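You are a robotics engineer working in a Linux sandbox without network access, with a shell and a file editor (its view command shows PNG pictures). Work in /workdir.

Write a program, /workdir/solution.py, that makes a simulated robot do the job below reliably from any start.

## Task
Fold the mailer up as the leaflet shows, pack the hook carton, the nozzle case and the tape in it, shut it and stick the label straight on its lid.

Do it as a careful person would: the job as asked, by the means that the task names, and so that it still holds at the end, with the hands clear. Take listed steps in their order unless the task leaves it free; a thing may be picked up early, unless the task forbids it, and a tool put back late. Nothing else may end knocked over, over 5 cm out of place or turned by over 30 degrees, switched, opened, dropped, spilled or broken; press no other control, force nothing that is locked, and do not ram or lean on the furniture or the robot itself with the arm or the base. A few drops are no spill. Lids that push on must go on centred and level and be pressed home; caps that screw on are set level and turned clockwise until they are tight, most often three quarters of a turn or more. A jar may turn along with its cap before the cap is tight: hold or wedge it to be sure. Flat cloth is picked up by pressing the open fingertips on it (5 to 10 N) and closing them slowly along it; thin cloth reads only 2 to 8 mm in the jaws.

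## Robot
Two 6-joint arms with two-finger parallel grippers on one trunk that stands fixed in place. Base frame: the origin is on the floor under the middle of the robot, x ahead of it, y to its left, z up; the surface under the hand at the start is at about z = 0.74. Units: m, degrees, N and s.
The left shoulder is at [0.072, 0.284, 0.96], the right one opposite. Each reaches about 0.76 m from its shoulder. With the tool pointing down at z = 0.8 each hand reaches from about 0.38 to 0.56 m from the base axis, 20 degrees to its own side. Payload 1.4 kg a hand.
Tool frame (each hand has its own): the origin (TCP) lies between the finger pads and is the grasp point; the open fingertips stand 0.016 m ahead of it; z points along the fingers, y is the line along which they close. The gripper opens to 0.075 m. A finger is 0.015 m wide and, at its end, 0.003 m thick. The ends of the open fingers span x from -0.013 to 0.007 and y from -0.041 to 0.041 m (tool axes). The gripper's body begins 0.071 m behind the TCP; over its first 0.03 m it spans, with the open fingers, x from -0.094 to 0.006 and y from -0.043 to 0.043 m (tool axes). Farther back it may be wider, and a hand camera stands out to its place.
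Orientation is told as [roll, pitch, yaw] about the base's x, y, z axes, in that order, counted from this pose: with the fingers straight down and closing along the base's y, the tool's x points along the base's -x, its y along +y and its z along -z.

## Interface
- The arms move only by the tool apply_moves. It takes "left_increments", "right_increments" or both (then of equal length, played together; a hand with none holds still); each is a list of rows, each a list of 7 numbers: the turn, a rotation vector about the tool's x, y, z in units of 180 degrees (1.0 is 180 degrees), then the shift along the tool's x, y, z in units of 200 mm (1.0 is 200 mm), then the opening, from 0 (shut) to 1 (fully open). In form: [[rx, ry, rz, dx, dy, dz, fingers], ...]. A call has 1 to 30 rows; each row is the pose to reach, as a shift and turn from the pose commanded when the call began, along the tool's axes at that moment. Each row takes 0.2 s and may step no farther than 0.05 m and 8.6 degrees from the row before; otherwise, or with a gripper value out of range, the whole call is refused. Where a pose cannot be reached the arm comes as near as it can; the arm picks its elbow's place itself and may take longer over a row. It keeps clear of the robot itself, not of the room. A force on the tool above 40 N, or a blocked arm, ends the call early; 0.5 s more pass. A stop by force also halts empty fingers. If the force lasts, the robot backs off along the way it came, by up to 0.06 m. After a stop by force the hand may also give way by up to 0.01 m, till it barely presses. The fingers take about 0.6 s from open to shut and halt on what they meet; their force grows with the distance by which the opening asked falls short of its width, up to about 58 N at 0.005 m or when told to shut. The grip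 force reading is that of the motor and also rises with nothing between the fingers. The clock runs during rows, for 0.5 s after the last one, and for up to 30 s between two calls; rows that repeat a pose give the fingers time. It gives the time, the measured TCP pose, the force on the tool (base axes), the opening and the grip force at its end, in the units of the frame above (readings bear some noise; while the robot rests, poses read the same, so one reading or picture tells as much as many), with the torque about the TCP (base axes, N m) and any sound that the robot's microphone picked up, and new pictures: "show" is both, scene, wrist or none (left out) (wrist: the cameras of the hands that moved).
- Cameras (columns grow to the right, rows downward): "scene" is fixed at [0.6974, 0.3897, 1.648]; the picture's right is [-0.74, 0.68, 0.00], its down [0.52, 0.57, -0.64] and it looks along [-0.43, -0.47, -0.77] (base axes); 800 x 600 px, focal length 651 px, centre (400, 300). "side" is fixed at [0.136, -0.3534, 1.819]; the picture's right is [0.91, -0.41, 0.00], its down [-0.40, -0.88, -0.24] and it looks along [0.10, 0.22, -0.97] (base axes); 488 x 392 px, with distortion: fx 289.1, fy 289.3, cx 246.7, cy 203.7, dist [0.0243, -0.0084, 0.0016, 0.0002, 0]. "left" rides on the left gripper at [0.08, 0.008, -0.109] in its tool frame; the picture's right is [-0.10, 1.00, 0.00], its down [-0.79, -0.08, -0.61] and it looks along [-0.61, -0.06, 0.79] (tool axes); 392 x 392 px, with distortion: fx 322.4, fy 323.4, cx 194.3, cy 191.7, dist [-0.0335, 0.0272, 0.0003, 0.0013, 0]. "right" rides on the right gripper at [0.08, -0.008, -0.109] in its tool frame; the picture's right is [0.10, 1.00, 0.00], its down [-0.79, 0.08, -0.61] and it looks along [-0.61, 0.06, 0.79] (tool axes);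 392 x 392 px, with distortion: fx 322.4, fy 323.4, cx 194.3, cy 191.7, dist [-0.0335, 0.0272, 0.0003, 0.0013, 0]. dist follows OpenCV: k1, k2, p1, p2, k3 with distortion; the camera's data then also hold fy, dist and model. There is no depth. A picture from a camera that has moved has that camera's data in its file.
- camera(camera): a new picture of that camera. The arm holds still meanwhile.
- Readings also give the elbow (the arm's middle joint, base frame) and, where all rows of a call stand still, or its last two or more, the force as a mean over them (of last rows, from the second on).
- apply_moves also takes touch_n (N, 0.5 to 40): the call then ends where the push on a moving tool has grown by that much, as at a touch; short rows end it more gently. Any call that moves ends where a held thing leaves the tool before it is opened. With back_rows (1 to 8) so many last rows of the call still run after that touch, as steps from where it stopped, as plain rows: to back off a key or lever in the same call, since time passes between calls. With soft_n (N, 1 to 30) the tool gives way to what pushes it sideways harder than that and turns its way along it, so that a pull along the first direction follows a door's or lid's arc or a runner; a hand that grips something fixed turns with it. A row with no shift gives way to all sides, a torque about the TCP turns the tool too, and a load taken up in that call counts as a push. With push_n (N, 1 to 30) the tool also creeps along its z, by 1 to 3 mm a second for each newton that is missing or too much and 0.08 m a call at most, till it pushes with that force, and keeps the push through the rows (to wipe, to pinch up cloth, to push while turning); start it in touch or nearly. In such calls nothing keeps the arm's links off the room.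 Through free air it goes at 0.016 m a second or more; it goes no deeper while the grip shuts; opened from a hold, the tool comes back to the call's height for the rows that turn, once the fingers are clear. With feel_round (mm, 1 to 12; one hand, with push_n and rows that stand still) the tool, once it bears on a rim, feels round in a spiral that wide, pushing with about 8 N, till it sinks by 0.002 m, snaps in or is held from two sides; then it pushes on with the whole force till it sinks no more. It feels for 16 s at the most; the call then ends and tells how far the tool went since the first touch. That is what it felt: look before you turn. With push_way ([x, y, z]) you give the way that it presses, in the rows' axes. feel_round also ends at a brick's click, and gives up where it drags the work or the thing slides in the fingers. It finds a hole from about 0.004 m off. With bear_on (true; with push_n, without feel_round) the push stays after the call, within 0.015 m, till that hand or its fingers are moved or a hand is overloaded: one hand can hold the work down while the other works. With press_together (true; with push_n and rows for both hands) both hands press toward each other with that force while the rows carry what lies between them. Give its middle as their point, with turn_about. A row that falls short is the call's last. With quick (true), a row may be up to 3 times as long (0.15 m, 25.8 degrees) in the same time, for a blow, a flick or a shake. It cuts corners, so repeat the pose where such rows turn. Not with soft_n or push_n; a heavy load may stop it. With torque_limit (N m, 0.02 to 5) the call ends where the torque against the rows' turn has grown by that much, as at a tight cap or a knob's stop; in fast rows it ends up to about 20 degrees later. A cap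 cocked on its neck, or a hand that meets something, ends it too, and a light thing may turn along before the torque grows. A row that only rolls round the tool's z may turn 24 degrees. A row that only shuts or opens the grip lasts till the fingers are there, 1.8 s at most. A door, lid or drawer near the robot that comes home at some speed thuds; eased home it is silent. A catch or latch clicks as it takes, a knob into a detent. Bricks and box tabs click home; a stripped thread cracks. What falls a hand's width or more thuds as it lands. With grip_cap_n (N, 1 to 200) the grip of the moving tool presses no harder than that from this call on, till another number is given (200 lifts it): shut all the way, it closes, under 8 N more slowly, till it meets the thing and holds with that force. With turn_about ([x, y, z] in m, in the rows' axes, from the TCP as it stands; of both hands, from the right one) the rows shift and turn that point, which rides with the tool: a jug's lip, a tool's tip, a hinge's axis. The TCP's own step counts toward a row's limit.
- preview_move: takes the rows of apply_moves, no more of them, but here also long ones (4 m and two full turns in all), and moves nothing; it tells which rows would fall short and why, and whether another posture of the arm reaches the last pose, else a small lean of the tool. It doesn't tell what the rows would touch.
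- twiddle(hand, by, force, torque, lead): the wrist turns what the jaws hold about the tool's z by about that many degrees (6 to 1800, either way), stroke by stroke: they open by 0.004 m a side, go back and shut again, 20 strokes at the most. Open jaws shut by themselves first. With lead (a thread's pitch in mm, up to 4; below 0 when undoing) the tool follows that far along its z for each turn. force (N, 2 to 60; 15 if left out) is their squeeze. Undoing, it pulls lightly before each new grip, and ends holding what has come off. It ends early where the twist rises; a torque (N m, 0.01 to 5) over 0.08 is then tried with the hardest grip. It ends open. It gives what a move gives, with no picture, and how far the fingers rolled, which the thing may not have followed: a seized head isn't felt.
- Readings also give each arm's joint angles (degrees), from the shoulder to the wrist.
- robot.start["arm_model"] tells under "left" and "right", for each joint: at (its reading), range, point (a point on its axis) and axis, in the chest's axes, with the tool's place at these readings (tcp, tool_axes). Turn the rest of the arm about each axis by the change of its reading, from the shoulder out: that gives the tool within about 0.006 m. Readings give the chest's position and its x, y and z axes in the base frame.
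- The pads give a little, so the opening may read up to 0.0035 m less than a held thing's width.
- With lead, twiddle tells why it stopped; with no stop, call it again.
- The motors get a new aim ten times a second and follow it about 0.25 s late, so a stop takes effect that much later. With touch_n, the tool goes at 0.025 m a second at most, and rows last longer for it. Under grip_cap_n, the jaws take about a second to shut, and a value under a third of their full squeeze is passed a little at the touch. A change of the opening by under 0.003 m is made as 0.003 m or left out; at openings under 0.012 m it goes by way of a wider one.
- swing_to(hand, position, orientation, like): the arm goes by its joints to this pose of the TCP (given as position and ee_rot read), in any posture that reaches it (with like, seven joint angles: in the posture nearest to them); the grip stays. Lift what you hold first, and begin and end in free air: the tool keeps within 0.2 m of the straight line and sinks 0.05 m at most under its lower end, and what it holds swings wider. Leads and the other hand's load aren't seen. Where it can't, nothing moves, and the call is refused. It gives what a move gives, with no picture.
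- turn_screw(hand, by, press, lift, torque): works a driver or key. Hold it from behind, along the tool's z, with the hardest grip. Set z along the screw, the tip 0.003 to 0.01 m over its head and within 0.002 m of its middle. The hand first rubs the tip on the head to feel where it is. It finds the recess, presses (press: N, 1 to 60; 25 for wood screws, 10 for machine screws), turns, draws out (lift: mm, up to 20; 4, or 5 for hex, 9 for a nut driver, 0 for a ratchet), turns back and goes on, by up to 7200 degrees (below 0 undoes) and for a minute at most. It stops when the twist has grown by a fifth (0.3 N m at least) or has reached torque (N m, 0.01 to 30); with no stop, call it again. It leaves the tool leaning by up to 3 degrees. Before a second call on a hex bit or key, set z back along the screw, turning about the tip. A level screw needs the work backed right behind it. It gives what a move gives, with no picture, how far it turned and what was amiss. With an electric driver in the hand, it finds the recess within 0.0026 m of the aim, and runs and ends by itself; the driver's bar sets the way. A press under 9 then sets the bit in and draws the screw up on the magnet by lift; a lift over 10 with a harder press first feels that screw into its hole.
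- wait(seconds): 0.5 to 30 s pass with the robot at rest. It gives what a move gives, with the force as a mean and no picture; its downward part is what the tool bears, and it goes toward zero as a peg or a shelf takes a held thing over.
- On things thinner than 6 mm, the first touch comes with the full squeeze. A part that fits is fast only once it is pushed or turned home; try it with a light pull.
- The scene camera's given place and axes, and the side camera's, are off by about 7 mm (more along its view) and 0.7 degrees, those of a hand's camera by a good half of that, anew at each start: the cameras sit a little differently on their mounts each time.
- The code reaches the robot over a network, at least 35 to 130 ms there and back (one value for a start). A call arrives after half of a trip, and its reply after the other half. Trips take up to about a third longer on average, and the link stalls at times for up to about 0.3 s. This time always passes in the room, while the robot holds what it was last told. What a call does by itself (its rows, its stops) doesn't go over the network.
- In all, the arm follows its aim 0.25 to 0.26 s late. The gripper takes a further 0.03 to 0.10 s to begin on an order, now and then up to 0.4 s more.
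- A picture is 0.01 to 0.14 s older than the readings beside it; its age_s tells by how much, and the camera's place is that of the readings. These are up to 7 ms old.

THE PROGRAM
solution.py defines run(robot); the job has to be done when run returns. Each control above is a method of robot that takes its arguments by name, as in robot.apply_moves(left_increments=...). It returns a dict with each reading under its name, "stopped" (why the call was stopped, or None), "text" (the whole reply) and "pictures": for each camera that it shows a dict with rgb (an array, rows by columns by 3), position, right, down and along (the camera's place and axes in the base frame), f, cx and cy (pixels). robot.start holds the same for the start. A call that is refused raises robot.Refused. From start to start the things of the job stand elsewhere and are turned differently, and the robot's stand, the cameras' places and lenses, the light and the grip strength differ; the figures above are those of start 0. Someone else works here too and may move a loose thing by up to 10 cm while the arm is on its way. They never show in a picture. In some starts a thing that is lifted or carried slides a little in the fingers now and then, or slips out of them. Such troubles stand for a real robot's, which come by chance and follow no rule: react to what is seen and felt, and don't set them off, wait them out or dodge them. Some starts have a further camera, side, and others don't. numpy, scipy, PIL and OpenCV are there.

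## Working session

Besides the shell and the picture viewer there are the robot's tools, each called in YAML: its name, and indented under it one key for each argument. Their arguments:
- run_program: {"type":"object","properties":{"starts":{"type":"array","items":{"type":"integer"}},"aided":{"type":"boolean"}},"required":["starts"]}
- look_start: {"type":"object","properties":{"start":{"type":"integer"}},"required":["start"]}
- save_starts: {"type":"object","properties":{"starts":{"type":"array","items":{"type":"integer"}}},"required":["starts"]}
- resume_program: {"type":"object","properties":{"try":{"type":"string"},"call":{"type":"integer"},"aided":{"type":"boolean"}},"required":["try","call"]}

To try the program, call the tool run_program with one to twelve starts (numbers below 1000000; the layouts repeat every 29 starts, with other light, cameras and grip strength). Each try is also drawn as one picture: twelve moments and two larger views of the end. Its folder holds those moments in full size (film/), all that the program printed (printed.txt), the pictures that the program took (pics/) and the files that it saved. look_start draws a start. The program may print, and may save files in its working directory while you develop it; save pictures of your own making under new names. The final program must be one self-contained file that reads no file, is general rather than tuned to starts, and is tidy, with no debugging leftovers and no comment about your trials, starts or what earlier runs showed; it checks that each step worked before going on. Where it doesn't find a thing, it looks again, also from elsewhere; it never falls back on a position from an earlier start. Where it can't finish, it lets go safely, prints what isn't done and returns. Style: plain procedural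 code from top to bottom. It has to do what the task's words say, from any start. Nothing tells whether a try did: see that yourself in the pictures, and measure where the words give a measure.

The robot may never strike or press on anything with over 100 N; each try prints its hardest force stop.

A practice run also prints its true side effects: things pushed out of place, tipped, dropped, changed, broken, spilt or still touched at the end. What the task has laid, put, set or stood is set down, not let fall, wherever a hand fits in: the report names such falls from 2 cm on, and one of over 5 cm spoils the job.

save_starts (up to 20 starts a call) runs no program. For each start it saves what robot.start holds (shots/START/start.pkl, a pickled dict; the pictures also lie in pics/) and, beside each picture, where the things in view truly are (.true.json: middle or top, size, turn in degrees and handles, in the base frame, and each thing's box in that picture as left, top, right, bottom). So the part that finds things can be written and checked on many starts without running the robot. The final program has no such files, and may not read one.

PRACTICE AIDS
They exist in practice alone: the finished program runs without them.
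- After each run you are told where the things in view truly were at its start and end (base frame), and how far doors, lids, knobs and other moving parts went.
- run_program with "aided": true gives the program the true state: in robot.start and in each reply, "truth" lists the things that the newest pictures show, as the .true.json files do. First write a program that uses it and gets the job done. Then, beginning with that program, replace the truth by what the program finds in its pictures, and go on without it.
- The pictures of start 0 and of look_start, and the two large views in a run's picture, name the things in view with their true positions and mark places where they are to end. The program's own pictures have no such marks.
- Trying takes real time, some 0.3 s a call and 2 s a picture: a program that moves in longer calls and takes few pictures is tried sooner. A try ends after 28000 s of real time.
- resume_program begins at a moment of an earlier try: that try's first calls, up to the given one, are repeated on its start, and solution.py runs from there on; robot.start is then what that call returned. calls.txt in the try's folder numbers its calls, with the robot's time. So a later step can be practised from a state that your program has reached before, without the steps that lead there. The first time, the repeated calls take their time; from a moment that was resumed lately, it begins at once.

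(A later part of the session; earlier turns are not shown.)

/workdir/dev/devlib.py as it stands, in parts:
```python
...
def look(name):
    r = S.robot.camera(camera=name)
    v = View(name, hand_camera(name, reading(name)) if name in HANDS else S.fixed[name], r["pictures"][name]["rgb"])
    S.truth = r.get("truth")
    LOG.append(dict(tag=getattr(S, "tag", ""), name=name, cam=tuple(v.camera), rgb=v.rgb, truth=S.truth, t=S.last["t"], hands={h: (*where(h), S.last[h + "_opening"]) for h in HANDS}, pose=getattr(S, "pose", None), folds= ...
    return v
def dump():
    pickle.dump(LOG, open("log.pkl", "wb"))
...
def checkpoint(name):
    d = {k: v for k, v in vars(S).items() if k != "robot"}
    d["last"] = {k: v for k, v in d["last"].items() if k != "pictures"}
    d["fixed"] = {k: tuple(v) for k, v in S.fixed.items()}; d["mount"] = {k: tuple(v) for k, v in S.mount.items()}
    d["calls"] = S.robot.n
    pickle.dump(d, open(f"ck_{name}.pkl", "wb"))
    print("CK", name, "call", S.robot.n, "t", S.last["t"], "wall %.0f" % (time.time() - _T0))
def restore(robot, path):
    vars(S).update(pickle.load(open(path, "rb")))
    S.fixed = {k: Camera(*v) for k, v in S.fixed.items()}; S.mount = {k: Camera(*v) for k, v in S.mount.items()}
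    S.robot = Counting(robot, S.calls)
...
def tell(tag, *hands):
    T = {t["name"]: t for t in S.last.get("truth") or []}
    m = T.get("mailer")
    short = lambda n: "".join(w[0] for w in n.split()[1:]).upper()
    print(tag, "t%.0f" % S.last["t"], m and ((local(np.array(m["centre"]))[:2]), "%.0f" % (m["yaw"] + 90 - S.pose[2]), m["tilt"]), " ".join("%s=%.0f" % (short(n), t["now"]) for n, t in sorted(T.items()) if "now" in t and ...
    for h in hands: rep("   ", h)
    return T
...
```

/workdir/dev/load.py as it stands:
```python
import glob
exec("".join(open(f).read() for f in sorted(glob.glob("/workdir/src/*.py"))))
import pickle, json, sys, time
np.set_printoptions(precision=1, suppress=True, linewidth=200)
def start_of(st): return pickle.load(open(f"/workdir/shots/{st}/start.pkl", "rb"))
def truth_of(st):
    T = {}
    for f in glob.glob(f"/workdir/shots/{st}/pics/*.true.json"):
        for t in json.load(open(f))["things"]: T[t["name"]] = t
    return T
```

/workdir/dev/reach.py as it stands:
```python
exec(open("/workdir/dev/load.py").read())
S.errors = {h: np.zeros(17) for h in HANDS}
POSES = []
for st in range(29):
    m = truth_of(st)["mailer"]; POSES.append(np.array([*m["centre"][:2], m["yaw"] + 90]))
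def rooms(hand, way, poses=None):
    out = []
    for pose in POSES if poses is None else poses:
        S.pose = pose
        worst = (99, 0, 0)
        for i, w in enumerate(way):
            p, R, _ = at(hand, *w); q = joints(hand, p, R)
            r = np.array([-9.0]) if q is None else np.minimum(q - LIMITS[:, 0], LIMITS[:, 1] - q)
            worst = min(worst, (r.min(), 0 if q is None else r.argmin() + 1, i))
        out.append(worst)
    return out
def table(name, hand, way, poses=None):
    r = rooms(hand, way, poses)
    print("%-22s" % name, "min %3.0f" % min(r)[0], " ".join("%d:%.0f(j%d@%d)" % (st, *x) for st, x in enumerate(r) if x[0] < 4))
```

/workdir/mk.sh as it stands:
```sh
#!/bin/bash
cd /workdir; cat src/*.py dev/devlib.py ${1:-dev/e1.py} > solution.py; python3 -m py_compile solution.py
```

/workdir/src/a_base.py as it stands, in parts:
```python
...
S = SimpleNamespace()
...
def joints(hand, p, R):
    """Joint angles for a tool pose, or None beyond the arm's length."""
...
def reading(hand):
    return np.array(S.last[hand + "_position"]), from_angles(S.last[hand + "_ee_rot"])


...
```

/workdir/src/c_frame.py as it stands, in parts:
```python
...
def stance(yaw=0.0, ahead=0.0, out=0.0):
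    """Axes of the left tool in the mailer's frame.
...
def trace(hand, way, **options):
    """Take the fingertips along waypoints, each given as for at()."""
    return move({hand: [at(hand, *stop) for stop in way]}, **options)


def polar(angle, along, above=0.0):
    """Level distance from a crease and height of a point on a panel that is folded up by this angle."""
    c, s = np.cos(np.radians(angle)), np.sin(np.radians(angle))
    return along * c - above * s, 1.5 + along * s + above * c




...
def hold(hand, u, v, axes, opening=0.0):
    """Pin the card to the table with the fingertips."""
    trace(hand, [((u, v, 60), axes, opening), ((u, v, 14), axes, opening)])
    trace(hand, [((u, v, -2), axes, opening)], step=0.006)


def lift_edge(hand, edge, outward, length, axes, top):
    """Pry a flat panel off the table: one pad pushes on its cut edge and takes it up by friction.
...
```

View /workdir/v/a.png

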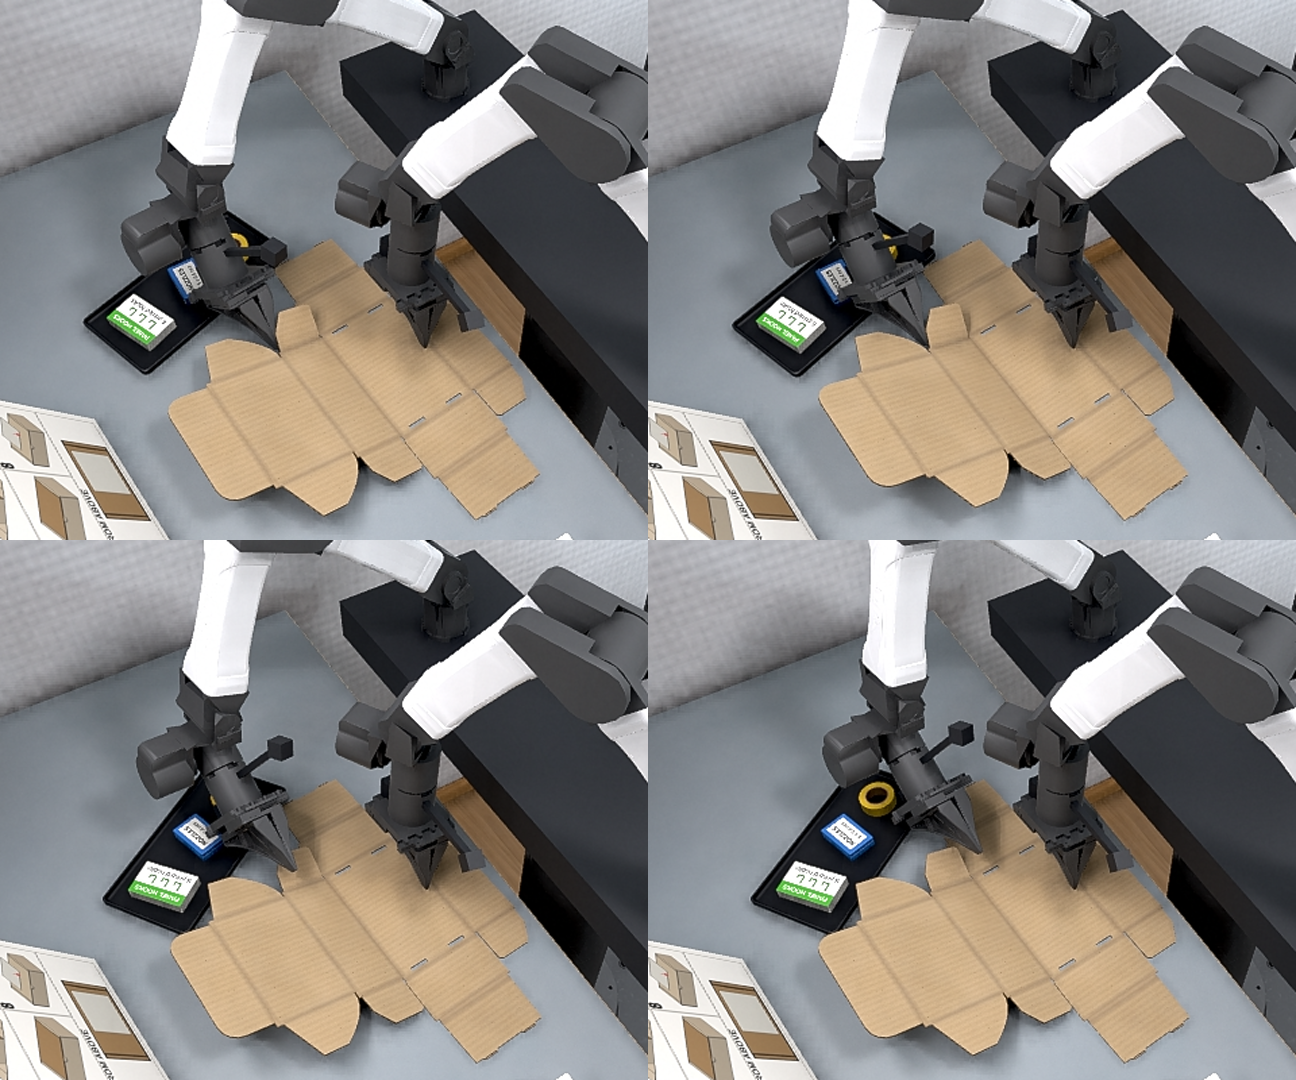

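```bash
cd /workdir && cat > dev/r1.py <<'E'
exec(open("/workdir/dev/reach.py").read())
def wing(wall, lid, bend, out=0, op=0):
    d, z = polar(wall, 64.5)
    a, n = 62, 20 * np.sin(np.radians(bend))
    d2, z2 = polar(lid, a, n)
    return (54 + d + d2, 82.5 + 20 * np.cos(np.radians(bend)) + out, z + z2 - 1.5), stance(0, lid, 90 - bend), op
for top in (40, 50, 60, 75):
  for bend in (15, 35):
    way = [wing(20, 20, 35, 70)] + [wing(a, min(a, top), np.interp(a, (20, 60), (35, bend))) for a in (20, 40, 60, 90, 120, 140, 165)]
    table("wing %d %d" % (top, bend), "right", way)
E
python3 dev/r1.py
cat > dev/e1.py <<'E'
def wing(wall, lid, bend, out=0, op=0):
    d, z = polar(wall, 64.5)
    a, n = 62, 20 * np.sin(np.radians(bend))
    d2, z2 = polar(lid, a, n)
    return (54 + d + d2, 82.5 + 20 * np.cos(np.radians(bend)) + out, z + z2 - 1.5), stance(0, lid, 90 - bend), op
def run(robot):
    restore(robot, "/workdir/runs/029_start28/ck_b.pkl")
    look("scene")
    trace("left", [((-35, 45, 20), stance(-90, 12, 15))])
    hold("left", -42, 55, stance(-80, 10, 15)); tell("hold", "left")
    trace("right", [((130, 185, 85), stance(0, 20, 52), 64), wing(20, 19, 35, 75, 64)])
    trace("right", [wing(20, 19, 35, 0, 64)], step=0.02); tell("in", "right"); look("scene")
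    trace("right", [wing(20, 19, 35)], rest=3); tell("shut", "right"); look("scene")
    arc = lambda a: wing(a, min(a, 55), np.interp(a, (20, 60), (35, 25)))
    for way in ((30, 40), (50, 60, 70), (80, 90), (100, 110), (120, 130), (140, 150), (160, 166)):
        trace("right", [arc(x) for x in way], step=0.015); look("scene"); tell("a%d" % way[-1], "right")
    trace("right", [arc(a) for a in range(160, 84, -10)], step=0.02); tell("back", "right")
    trace("right", [wing(88, 45, 25), wing(88, 45, 25, 0, 64), wing(88, 45, 25, 0, 64)], rest=3); trace("right", [wing(88, 45, 25, 80, 64)]); look("scene"); tell("off")
    checkpoint("d")
    dump()
E
./mk.sh
```

```text
wing 40 15             min -27 0:-27(j4@3) 7:-9(j0@0) 9:-9(j0@0) 12:-0(j3@7) 22:-9(j0@0)
wing 40 35             min -14 0:-9(j0@0) 7:-9(j0@0) 9:-9(j0@0) 12:-14(j3@7) 22:-9(j0@0)
wing 50 15             min -23 0:-23(j4@3) 7:-9(j0@0) 9:-9(j0@0) 11:-3(j4@7) 12:-19(j4@7) 22:-9(j0@0) 24:-8(j4@7)
wing 50 35             min -92 0:-9(j0@0) 4:-2(j3@7) 7:-9(j0@0) 9:-9(j0@0) 12:-92(j2@7) 22:-9(j0@0) 24:3(j3@7)
wing 60 15             min -61 0:-24(j4@3) 7:-9(j0@0) 9:-9(j0@0) 11:-16(j4@7) 12:-61(j4@7) 17:3(j4@7) 18:1(j4@7) 22:-9(j0@0) 23:-5(j4@7) 24:-23(j4@7) 25:-12(j4@7) 26:-5(j4@7)
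wing 60 35             min -111 0:-9(j0@0) 4:-10(j4@7) 7:-9(j0@0) 9:-9(j0@0) 11:-12(j4@7) 12:-111(j2@7) 21:2(j3@7) 22:-9(j0@0) 23:3(j4@7) 24:-20(j4@7) 25:-14(j4@7) 27:0(j4@7)
wing 75 15             min -152 0:-38(j6@7) 2:-6(j6@7) 3:-8(j4@7) 4:2(j5@7) 6:2(j5@7) 7:-9(j0@0) 8:-8(j4@7) 9:-9(j0@0) 10:2(j5@5) 11:-40(j4@7) 12:-152(j2@6) 13:3(j5@7) 15:3(j5@7) 17:-11(j4@7) 18:-17(j4@7) 20:-16(j6@7) 21:-29(j6@7) 22:-9(j0@0) 23:-23(j4@7) 24:-48(j4@7) 25:-40(j4@7) 26:-20(j4@7) 27:-20(j4@7) 28:-7(j4@7)
wing 75 35             min -160 0:-9(j0@0) 1:-3(j4@7) 2:-14(j4@7) 3:-16(j4@7) 4:-160(j2@7) 5:0(j4@7) 7:-9(j0@0) 8:-42(j4@7) 9:-9(j0@0) 11:-53(j4@7) 12:-118(j2@7) 13:-37(j4@7) 14:-1(j4@7) 15:-31(j4@7) 16:3(j4@7) 17:-11(j4@7) 18:-22(j4@7) 19:-5(j4@7) 21:-8(j3@7) 22:-9(j0@0) 23:-28(j4@7) 24:-67(j4@7) 25:-65(j4@7) 26:-22(j4@7) 27:-54(j4@7) 28:-22(j4@7)
```

resume_program:
  try: "029_start28"
  call: 61
  aided: true

```text
start 28: the program ran to its end; ended at 95 s after 27 calls; force stops 1, the hardest at 40 N; side effects: order box is still touched; picture: runs/033_start28/film.png
truly, at the start (base frame, m): mailer middle [0.33, 0.002, 0.741], turned -86.0 degrees; hook carton middle [0.574, -0.285, 0.752], turned -83.0 degrees; mailer inside top [0.334, 0.002, 0.743], turned -86.0 degrees; nozzle case middle [0.494, -0.289, 0.752], turned -93.0 degrees; tape middle [0.414, -0.293, 0.752], turned 93.0 degrees; label middle [0.349, 0.374, 0.815], turned -88.0 degrees; mailer left outer wall middle [0.321, 0.127, 0.741], turned to -0.0 degrees (shut 90.0, open 0.0); mailer left wall top middle [0.319, 0.163, 0.741], turned to 0.0 degrees (shut 90.0, open 0.0); mailer left back ear middle [0.407, 0.121, 0.741], turned to 0.0 degrees (shut 90.0, open 0.0); mailer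 left front ear middle [0.237, 0.109, 0.741], turned to -0.0 degrees (shut 90.0, open 0.0); mailer left inner wall middle [0.316, 0.198, 0.741], turned to 0.0 degrees (shut 90.0, open 0.0); mailer back wall middle [0.416, 0.007, 0.741], turned to -0.0 degrees (shut 90.0, open 0.0); mailer front wall middle [0.244, -0.004, 0.741], turned to 0.0 degrees (shut 90.0, open 0.0); mailer left lid wing middle [0.494, 0.119, 0.741], turned to 0.0 degrees (shut 90.0, open 0.0); mailer lid middle [0.501, 0.013, 0.741], turned to -0.0 degrees (shut 90.0, open 0.0); mailer right outer wall middle [0.338, -0.124, 0.741], turned to -0.0 degrees (shut 90.0, open 0.0)
truly, at the end (base frame, m): mailer middle [0.326, -0.002, 0.741], turned -90.0 degrees; hook carton middle [0.573, -0.286, 0.752], turned -83.0 degrees; mailer inside top [0.33, -0.002, 0.743], turned -90.0 degrees; nozzle case middle [0.493, -0.291, 0.752], turned -93.0 degrees; tape middle [0.413, -0.295, 0.752], turned 93.0 degrees; label middle [0.349, 0.374, 0.815], turned -88.0 degrees; mailer left front ear middle [0.24, 0.111, 0.742], turned to 0.1 degrees (shut 90.0, open 0.0); mailer front wall middle [0.239, -0.002, 0.742], turned to 1.2 degrees (shut 90.0, open 0.0); mailer left outer wall middle [0.325, 0.124, 0.742], turned to 0.4 degrees (shut 90.0, open 0.0); mailer right lid wing middle [0.477, -0.107, 0.808], turned to 15.3 degrees (shut 90.0, open 0.0); mailer left wall top middle [0.325, 0.16, 0.742], turned to -0.0 degrees (shut 90.0, open 0.0); mailer right back ear middle [0.402, -0.114, 0.765], turned to 22.4 degrees (shut 90.0, open 0.0); mailer left back ear middle [0.406, 0.112, 0.758], turned to 0.0 degrees (shut 90.0, open 0.0); mailer back wall middle [0.408, -0.002, 0.758], turned to 31.0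 degrees (shut 90.0, open 0.0); mailer left inner wall middle [0.325, 0.195, 0.742], turned to -0.0 degrees (shut 90.0, open 0.0); mailer right inner wall middle [0.326, -0.199, 0.742], turned to 0.0 degrees (shut 90.0, open 0.0)
truly, parts that move: mailer left outer wall turns from 90 (shut) to 0 (open) degrees: -0 at the start, -0 to 1.1 on the way, 0.4 at the end; mailer left wall top turns from 90 (shut) to 0 (open) degrees: 0 at the start, 0 to 0 on the way, -0 at the end; mailer left back ear turns from 90 (shut) to 0 (open) degrees: 0 at the start, 0 to 0 on the way, 0 at the end; mailer left front ear turns from 90 (shut) to 0 (open) degrees: -0 at the start, -0 to 0.1 on the way, 0.1 at the end; mailer left inner wall turns from 90 (shut) to 0 (open) degrees: 0 at the start, 0 to 0 on the way, -0 at the end; mailer back wall turns from 90 (shut) to 0 (open) degrees: -0 at the start, -0 to 74.5 on the way, 31 at the end; mailer front wall turns from 90 (shut) to 0 (open) degrees: 0 at the start, 0 to 3.5 on the way, 1.2 at the end; mailer left lid wing turns from 90 (shut) to 0 (open) degrees: 0 at the start, 0 to 0 on the way, 0 at the end
hold t76 (array([ 8.6, -1.6]), '-0', 0) RBE=22
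    l tip [-41.4  55.3   4.1] lag [0.6 0.3 6.1] rot [ 0.3 -0.1  0.1] F [-5.3  4.8 28.7] op 0.0 
in t79 (array([ 8.6, -1.6]), '-0', 0) BW=19 RBE=22
    r tip [169.1 -99.3  54.3] lag [-0.4 -0.4 -0.3] rot [-0.3 -0.1  0.2] F [ 6.   0.6 -3.3] op 63.9 
shut t81 (array([ 8.6, -1.6]), '-0', 0) BW=20 RBE=22 RLW=35
    r tip [169.7 -99.   55.3] lag [ 0.2 -0.1  0.7] rot [ 0.1 -0.3  0.2] F [ 1.3 -0.1 -0.2] op 2.1 
a40 t83 (array([ 8.6, -2.6]), '-0', 0) BW=37 L=3 RBE=22 RLW=31
    r tip [ 146.4 -101.6   88.2] lag [ 1.9 -1.8 -2.2] rot [-0.6  0.  -0.6] F [ 4.2  0.5 -2.9] op 2.1 
a70 t84 (array([ 8.6, -2.6]), '-0', 3) BW=54 FW=3 RBE=22 RLW=27
    r tip [ 113.5 -102.8  116.9] lag [ 8.8 -2.2 -0.8] rot [-1.3 -1.2 -1.7] F [ 5.5  1.7 -4.6] op 2.1 
a90 t86 (array([ 5.4, -4.4]), '-2', 3) BW=61 FW=4 LOW=1 L=-5 RBE=22 RLW=26
    r tip [  96.2 -105.2  122.3] lag [13.6 -4.6  0.7] rot [-1.6 -3.4 -2.4] F [ 4.1 -0.6  0.2] op 2.1 
a110 t87 (array([ 3.3, -5.2]), '-4', 1) BW=70 FW=2 LOW=1 L=-8 RBE=22 RLW=26
    r tip [  81.  -108.1  121. ] lag [20.4 -7.4  3.3] rot [-2.3 -5.6 -3.5] F [ 5.8 -1.9 -2.4] op 2.1 
a130 t88 (array([ 3.3, -5.2]), '-4', 0) BW=74 FW=1 L=-7 RBE=22 RLW=26
    r tip [  70.8 -107.9  120. ] lag [29.6 -7.3 13.5] rot [-2.3 -9.6 -3.4] F [ 6.  -2.1  4.3] op 2.1 
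a150 t89 (array([ 3.3, -5.2]), '-4', 0) BW=69 FW=1 L=5 RBE=22 RLW=25
    r tip [  66.3 -107.9  116.3] lag [39.5 -7.3 26.9] rot [ -2.1 -15.2  -3.2] F [ 6.3 -4.1 14.4] op 2.1 
a166 t90 (array([ 3.3, -5.2]), '-4', 0) BW=61 FW=1 L=19 RBE=22 RLW=25
    r tip [  68.4 -107.6  111.4] lag [48.3 -6.9 38.7] rot [ -1.9 -20.3  -3.4] F [ 7.  -5.  18.2] op 2.1 
back t92 (array([ 4.3, -5.3]), '-3', 1) BW=64 FW=1 L=-5 RBE=22 RLW=26
    r tip [  94.1 -107.6  116.8] lag [11.5 -7.  -4.8] rot [-2.4 -2.5 -2.5] F [-1.9 -2.  -0.4] op 2.1 
SHORT stopped in row 3 (left hand): the force on the tool passed its limit at 40 N (the readings are from after the stop); the commanded pose is now the measured one []
off t95 (array([ 3.3, -5.2]), '-4', 0) BW=31 FW=1 RBE=22 RLW=15
CK d call 88 t 94.9 wall 46
```

```bash
cd /workdir && cat > dev/e2.py <<'E'
def run(robot):
    restore(robot, "/workdir/runs/029_start28/ck_b.pkl")
    look("scene")
    R = stance(0, 0, 30)
    def arc(a, r=35):
        d, z = polar(a, r, -3.5)
        return (-85, 90 + d, max(3, z)), R
    trace("right", [((90, 190, 120), stance(0, 0, 30)), ((-85, 170, 100), stance(0, 0, 8))])
    trace("left", [((-35, 45, 20), stance(-90, 12, 15))])
    hold("left", -80, 60, stance(-90, 0, 15))
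    lift_edge("right", (-82, 139.5), (0, 1), 49.5, stance(0, 0, 8), 50); tell("lifted")
    R = stance(0, 0, 45)
    trace("right", [((-85, 160, 30), R), ((-85, 150, 4), R), arc(5)]); look("scene"); look("side"); look("right")
    for seconds in (0, 10, 20, 30, 60, 120):
        trace("right", [arc(a) for a in range(10, 116, 15)], step=0.015); tell("in", "right")
        left = seconds
        while left > 0:
            S.last = S.robot.wait(seconds=min(left, 30)); left -= 30
        trace("right", [arc(a) for a in range(100, 9, -15)], step=0.015); tell("after %d" % seconds)
    print(time.time() - _T0)
    for _ in range(2):
        S.last = S.robot.wait(seconds=30); tell("rest")
    dump()
E
./mk.sh dev/e2.py
```

```text
(no output)
```

resume_program:
  try: "029_start28"
  call: 61
  aided: true

```text
start 28: the program ran to its end; ended at 406 s after 38 calls; force stops 0; side effects: order box front is still touched; picture: runs/034_start28/film.png
truly, at the start (base frame, m): mailer middle [0.33, 0.002, 0.741], turned -86.0 degrees; hook carton middle [0.574, -0.285, 0.752], turned -83.0 degrees; mailer inside top [0.334, 0.002, 0.743], turned -86.0 degrees; nozzle case middle [0.494, -0.289, 0.752], turned -93.0 degrees; tape middle [0.414, -0.293, 0.752], turned 93.0 degrees; label middle [0.349, 0.374, 0.815], turned -88.0 degrees; mailer left outer wall middle [0.321, 0.127, 0.741], turned to -0.0 degrees (shut 90.0, open 0.0); mailer left wall top middle [0.319, 0.163, 0.741], turned to 0.0 degrees (shut 90.0, open 0.0); mailer left back ear middle [0.407, 0.121, 0.741], turned to 0.0 degrees (shut 90.0, open 0.0); mailer left front ear middle [0.237, 0.109, 0.741], turned to -0.0 degrees (shut 90.0, open 0.0); mailer left inner wall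 middle [0.316, 0.198, 0.741], turned to 0.0 degrees (shut 90.0, open 0.0); mailer back wall middle [0.416, 0.007, 0.741], turned to -0.0 degrees (shut 90.0, open 0.0); mailer front wall middle [0.244, -0.004, 0.741], turned to 0.0 degrees (shut 90.0, open 0.0); mailer left lid wing middle [0.494, 0.119, 0.741], turned to 0.0 degrees (shut 90.0, open 0.0); mailer lid middle [0.501, 0.013, 0.741], turned to -0.0 degrees (shut 90.0, open 0.0); mailer right outer wall middle [0.338, -0.124, 0.741], turned to -0.0 degrees (shut 90.0, open 0.0)
truly, at the end (base frame, m): mailer middle [0.33, 0.001, 0.742], turned -86.0 degrees; hook carton middle [0.574, -0.285, 0.752], turned -83.0 degrees; mailer inside top [0.334, 0.001, 0.743], turned -86.0 degrees; nozzle case middle [0.494, -0.289, 0.752], turned -93.0 degrees; tape middle [0.414, -0.293, 0.752], turned 93.0 degrees; label middle [0.349, 0.374, 0.815], turned -88.0 degrees; mailer left front ear middle [0.238, 0.109, 0.742], turned to 0.0 degrees (shut 90.0, open 0.0); mailer right front ear middle [0.252, -0.117, 0.749], turned to 18.9 degrees (shut 90.0, open 0.0); mailer front wall middle [0.244, -0.004, 0.741], turned to -0.0 degrees (shut 90.0, open 0.0); mailer right wall top middle [0.341, -0.16, 0.742], turned to 0.0 degrees (shut 90.0, open 0.0); mailer right inner wall middle [0.343, -0.196, 0.742], turned to 0.0 degrees (shut 90.0, open 0.0); mailer right outer wall middle [0.338, -0.125, 0.742], turned to -0.0 degrees (shut 90.0, open 0.0); mailer left outer wall middle [0.322, 0.127, 0.742], turned to 0.0 degrees (shut 90.0, open 0.0); mailer left wall top middle [0.32, 0.163, 0.742], turned to -0.0 degrees (shut 90.0, open 0.0); mailer left inner wall middle [0.317, 0.198, 0.742], turned to -0.0 degrees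 (shut 90.0, open 0.0); mailer left back ear middle [0.406, 0.12, 0.752], turned to 0.0 degrees (shut 90.0, open 0.0)
truly, parts that move: mailer left outer wall turns from 90 (shut) to 0 (open) degrees: -0 at the start, -0 to -0 on the way, 0 at the end; mailer left wall top turns from 90 (shut) to 0 (open) degrees: 0 at the start, 0 to 0 on the way, -0 at the end; mailer left back ear turns from 90 (shut) to 0 (open) degrees: 0 at the start, 0 to 0 on the way, 0 at the end; mailer left front ear turns from 90 (shut) to 0 (open) degrees: -0 at the start, -0 to -0 on the way, 0 at the end; mailer left inner wall turns from 90 (shut) to 0 (open) degrees: 0 at the start, 0 to 0 on the way, -0 at the end; mailer back wall turns from 90 (shut) to 0 (open) degrees: -0 at the start, -0 to 20.1 on the way, 19.2 at the end; mailer front wall turns from 90 (shut) to 0 (open) degrees: 0 at the start, 0 to 0 on the way, -0 at the end; mailer left lid wing turns from 90 (shut) to 0 (open) degrees: 0 at the start, 0 to 0 on the way, 0 at the end
53.9   32.2] lag [ 0. -0.  0.] rot [0. 0. 0.] F [-0.  -0.5  0.9] op 0.0  right hand out of reach, approached as far as the arm can: row 1 (row 1: the arm would meet the robot's body; short by 0.014 m and 0.0 degrees)
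SHORT None ["right hand out of reach, approached as far as the arm can: row 1 (row 1: the arm would meet the robot's body; short by 0.014 m and 0.0 degrees)"]
after 20 t126 (array([ 7.6, -2.5]), '-0', 0) RFE=19
SHORT None ["right hand out of reach, approached as far as the arm can: row 1 (row 1: the arm would meet the robot's body; short by 0.014 m and 0.0 degrees)"]
in t126 (array([ 7.6, -2.5]), '-0', 0) RFE=19
    r tip [ -84.3 -153.8   32.1] lag [-0.  0. -0.] rot [0. 0. 0.] F [-0.5 -0.2  1. ] op 0.0  right hand out of reach, approached as far as the arm can: row 1 (row 1: the arm would meet the robot's body; short by 0.014 m and 0.0 degrees)
SHORT None ["right hand out of reach, approached as far as the arm can: row 1 (row 1: the arm would meet the robot's body; short by 0.013 m and 0.0 degrees)"]
after 30 t158 (array([ 7.6, -2.5]), '-0', 0) RFE=19
SHORT None ["right hand out of reach, approached as far as the arm can: row 1 (row 1: the arm would meet the robot's body; short by 0.014 m and 0.0 degrees)"]
in t159 (array([ 7.6, -2.5]), '-0', 0) RFE=19
    r tip [ -84.3 -153.7   32.1] lag [0. 0. 0.] rot [0. 0. 0.] F [ 0.1 -0.2 -0.5] op 0.0  right hand out of reach, approached as far as the arm can: row 1 (row 1: the arm would meet the robot's body; short by 0.014 m and 0.0 degrees)
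SHORT None ["right hand out of reach, approached as far as the arm can: row 1 (row 1: the arm would meet the robot's body; short by 0.012 m and 0.0 degrees)"]
after 60 t220 (array([ 7.6, -2.5]), '-0', 0) RFE=19
SHORT None ["right hand out of reach, approached as far as the arm can: row 1 (row 1: the arm would meet the robot's body; short by 0.013 m and 0.0 degrees)"]
in t221 (array([ 7.6, -2.5]), '-0', 0) RFE=19
    r tip [ -84.8 -152.4   31.8] lag [ 0.  0. -0.] rot [0. 0. 0.] F [ 0.2 -0.8 -1.5] op 0.0  right hand out of reach, approached as far as the arm can: row 1 (row 1: the arm would meet the robot's body; short by 0.013 m and 0.0 degrees)
SHORT None ["right hand out of reach, approached as far as the arm can: row 1 (row 1: the arm would meet the robot's body; short by 0.014 m and 0.0 degrees)"]
after 120 t344 (array([ 7.6, -2.5]), '-0', 0) RFE=19
470.34778594970703
rest t375 (array([ 7.6, -2.5]), '-0', 0) RFE=19
rest t406 (array([ 7.6, -2.5]), '-0', 0) RFE=19
```

```bash
cd /workdir && sed -i 's|    if not ok: print("SHORT", S.last\["stopped"\], \[l for l in S.last\["text"\].split("\\n") if "reach" in l\])|    if not ok:\n        print("SHORT", S.last["stopped"], [l for l in S.last["text"].split("\\n") if "reach" in l])\n        if not kw.get("touch_n"): dump(); raise SystemExit|' dev/devlib.py && tail -12 dev/devlib.py && cat > dev/e2.py <<'E'
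def run(robot):
    restore(robot, "/workdir/runs/029_start28/ck_a.pkl")
    look("scene")
    def arc(a, op=0):
        d, z = polar(a, 43, 14.5)
        return (54 + d, 105, z), stance(0, a, 47), op
    def qq(tag):
        q = joints("right", *S.command["right"]); r = joints("right", *reading("right"))
        print(tag, "dq", r - q, "torque", S.last["right_wrist_torque"], "F", S.last["right_ft_force"])
    qq("0")
    for seconds in (10, 20, 30, 30):
        trace("right", [arc(a) for a in (25, 40, 56)], step=0.012, rest=1); tell("in"); qq("in")
        S.last = S.robot.wait(seconds=seconds); qq("waited"); tell("waited")
        trace("right", [arc(36), arc(36, 40)], rest=3); tell("after %d" % seconds)
        trace("right", [arc(36)], rest=3)
    dump()
E
./mk.sh dev/e2.py
```

```text
_move0 = move
def move(ways, **kw):
    for h, way in ways.items():
        r = [round(room(h, *read_pose(h, *w[:2]))) for w in way]
        if min(r) < 3: print("ROOM", h, r)
    ok = _move0(ways, **kw)
    if not ok:
        print("SHORT", S.last["stopped"], [l for l in S.last["text"].split("\n") if "reach" in l])
        if not kw.get("touch_n"): dump(); raise SystemExit
    for l in S.last["text"].split("\n"):
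        if any(k in l for k in ("sound", "click", "heard", "thud")): print("SOUND", l)
    return ok
```

resume_program:
  try: "029_start28"
  call: 49
  aided: true

```text
start 28: the program ran to its end; ended at 181 s after 17 calls; force stops 0; side effects: order box is still touched; order box right back ear is still touched; picture: runs/035_start28/film.png
truly, at the start (base frame, m): mailer middle [0.33, 0.002, 0.741], turned -86.0 degrees; hook carton middle [0.574, -0.285, 0.752], turned -83.0 degrees; mailer inside top [0.334, 0.002, 0.743], turned -86.0 degrees; nozzle case middle [0.494, -0.289, 0.752], turned -93.0 degrees; tape middle [0.414, -0.293, 0.752], turned 93.0 degrees; label middle [0.349, 0.374, 0.815], turned -88.0 degrees; mailer left outer wall middle [0.321, 0.127, 0.741], turned to -0.0 degrees (shut 90.0, open 0.0); mailer left wall top middle [0.319, 0.163, 0.741], turned to 0.0 degrees (shut 90.0, open 0.0); mailer left back ear middle [0.407, 0.121, 0.741], turned to 0.0 degrees (shut 90.0, open 0.0); mailer left front ear middle [0.237, 0.109, 0.741], turned to -0.0 degrees (shut 90.0, open 0.0); mailer left inner wall middle [0.316, 0.198, 0.741], turned to 0.0 degrees (shut 90.0, open 0.0); mailer back wall middle [0.416, 0.007, 0.741], turned to -0.0 degrees (shut 90.0, open 0.0); mailer front wall middle [0.244, -0.004, 0.741], turned to 0.0 degrees (shut 90.0, open 0.0); mailer left lid wing middle [0.494, 0.119, 0.741], turned to 0.0 degrees (shut 90.0, open 0.0); mailer lid middle [0.501, 0.013, 0.741], turned to -0.0 degrees (shut 90.0, open 0.0); mailer right outer wall middle [0.338, -0.124, 0.741], turned to -0.0 degrees (shut 90.0, open 0.0)
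truly, at the end (base frame, m): mailer middle [0.338, 0.004, 0.741], turned -82.0 degrees; hook carton middle [0.574, -0.285, 0.752], turned -83.0 degrees; mailer inside top [0.342, 0.004, 0.743], turned -82.0 degrees; nozzle case middle [0.494, -0.289, 0.752], turned -93.0 degrees; tape middle [0.414, -0.293, 0.752], turned 93.0 degrees; label middle [0.349, 0.374, 0.815], turned -88.0 degrees; mailer right back ear middle [0.423, -0.092, 0.773], turned to 45.8 degrees (shut 90.0, open 0.0); mailer front wall middle [0.253, -0.008, 0.742], turned to 0.1 degrees (shut 90.0, open 0.0); mailer right outer wall middle [0.355, -0.121, 0.742], turned to 0.1 degrees (shut 90.0, open 0.0); mailer left front ear middle [0.238, 0.105, 0.742], turned to 0.1 degrees (shut 90.0, open 0.0); mailer right wall top middle [0.36, -0.156, 0.742], turned to -0.0 degrees (shut 90.0, open 0.0); mailer left outer wall middle [0.321, 0.129, 0.742], turned to 0.1 degrees (shut 90.0, open 0.0); mailer right lid wing middle [0.504, -0.08, 0.805], turned to 0.0 degrees (shut 90.0, open 0.0); mailer right inner wall middle [0.365, -0.191, 0.742], turned to -0.0 degrees (shut 90.0, open 0.0); mailer left wall top middle [0.316, 0.164, 0.742], turned to -0.0 degrees (shut 90.0, open 0.0); mailer back wall middle [0.419, 0.015, 0.759], turned to 32.7 degrees (shut 90.0, open 0.0)
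truly, parts that move: mailer left outer wall turns from 90 (shut) to 0 (open) degrees: -0 at the start, -0 to 0.1 on the way, 0.1 at the end; mailer left wall top turns from 90 (shut) to 0 (open) degrees: 0 at the start, 0 to 0 on the way, -0 at the end; mailer left back ear turns from 90 (shut) to 0 (open) degrees: 0 at the start, 0 to 0 on the way, 0 at the end; mailer left front ear turns from 90 (shut) to 0 (open) degrees: -0 at the start, -0 to 0.1 on the way, 0.1 at the end; mailer left inner wall turns from 90 (shut) to 0 (open) degrees: 0 at the start, 0 to 0 on the way, -0 at the end; mailer back wall turns from 90 (shut) to 0 (open) degrees: -0 at the start, -0 to 54.8 on the way, 32.7 at the end; mailer front wall turns from 90 (shut) to 0 (open) degrees: 0 at the start, 0 to 0.1 on the way, 0.1 at the end; mailer left lid wing turns from 90 (shut) to 0 (open) degrees: 0 at the start, 0 to 0 on the way, 0 at the end
0 dq [-0.1 -0.2  0.6 -0.5 -0.4 -0.1] torque [0.01, 0.01, 0.01] F [-1.5, -0.9, 1.0]
in t66 (array([ 7.6, -1.5]), '-0', 0) BW=55 RBE=43
in dq [-0.1 -0.1 -0.1  1.3 -0.2  0.5] torque [-0.03, 0.24, 0.07] F [3.1, 0.3, -2.0]
waited dq [-0.1 -0.1  0.   1.2 -0.   0.5] torque [0.05, 0.23, 0.03] F [0.6, -2.1, -1.1]
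waited t77 (array([ 7.6, -1.5]), '-0', 0) BW=55 RBE=43
after 10 t79 (array([ 7.6, -1.5]), '-0', 0) BW=27 RBE=27
in t83 (array([ 9.6, -1.7]), '1', 0) BW=52 RBE=45
in dq [-0.1 -0.5 -0.2  1.1  1.   1.9] torque [0.31, 0.22, -0.21] F [3.1, 0.4, -2.7]
waited dq [-0.1 -0.5 -0.1  1.2  0.9  1.8] torque [0.29, 0.16, -0.2] F [1.8, -0.6, -1.6]
waited t103 (array([ 9.6, -1.7]), '1', 0) BW=52 RBE=45
after 20 t106 (array([ 9.6, -1.7]), '1', 0) BW=28 RBE=28
in t109 (array([11.7, -0.8]), '2', 0) BW=53 RBE=46
in dq [ 0.1 -0.2  0.1  0.4  1.3  1.5] torque [0.21, 0.23, -0.2] F [2.2, 0.9, -1.3]
waited dq [ 0.  -0.1  0.1  0.2  1.2  1.5] torque [0.16, 0.19, -0.14] F [1.3, -1.5, -0.3]
waited t140 (array([11.7, -0.8]), '2', 0) BW=53 RBE=46
after 30 t142 (array([12.7, -0.9]), '2', 0) BW=28 RBE=29
in t146 (array([12.7, -0.9]), '2', 0) BW=51 RBE=46
in dq [-0.1 -0.2 -0.2  1.3  1.3  1.8] torque [0.3, 0.06, -0.18] F [0.2, -1.1, -0.1]
waited dq [-0.1 -0.1 -0.3  1.4  1.2  1.7] torque [0.19, 0.17, -0.22] F [2.1, -0.1, -1.4]
waited t177 (array([13.7, -1. ]), '3', 0) BW=51 RBE=46
after 30 t179 (array([14.7, -1.1]), '3', 0) BW=28 RBE=29
```

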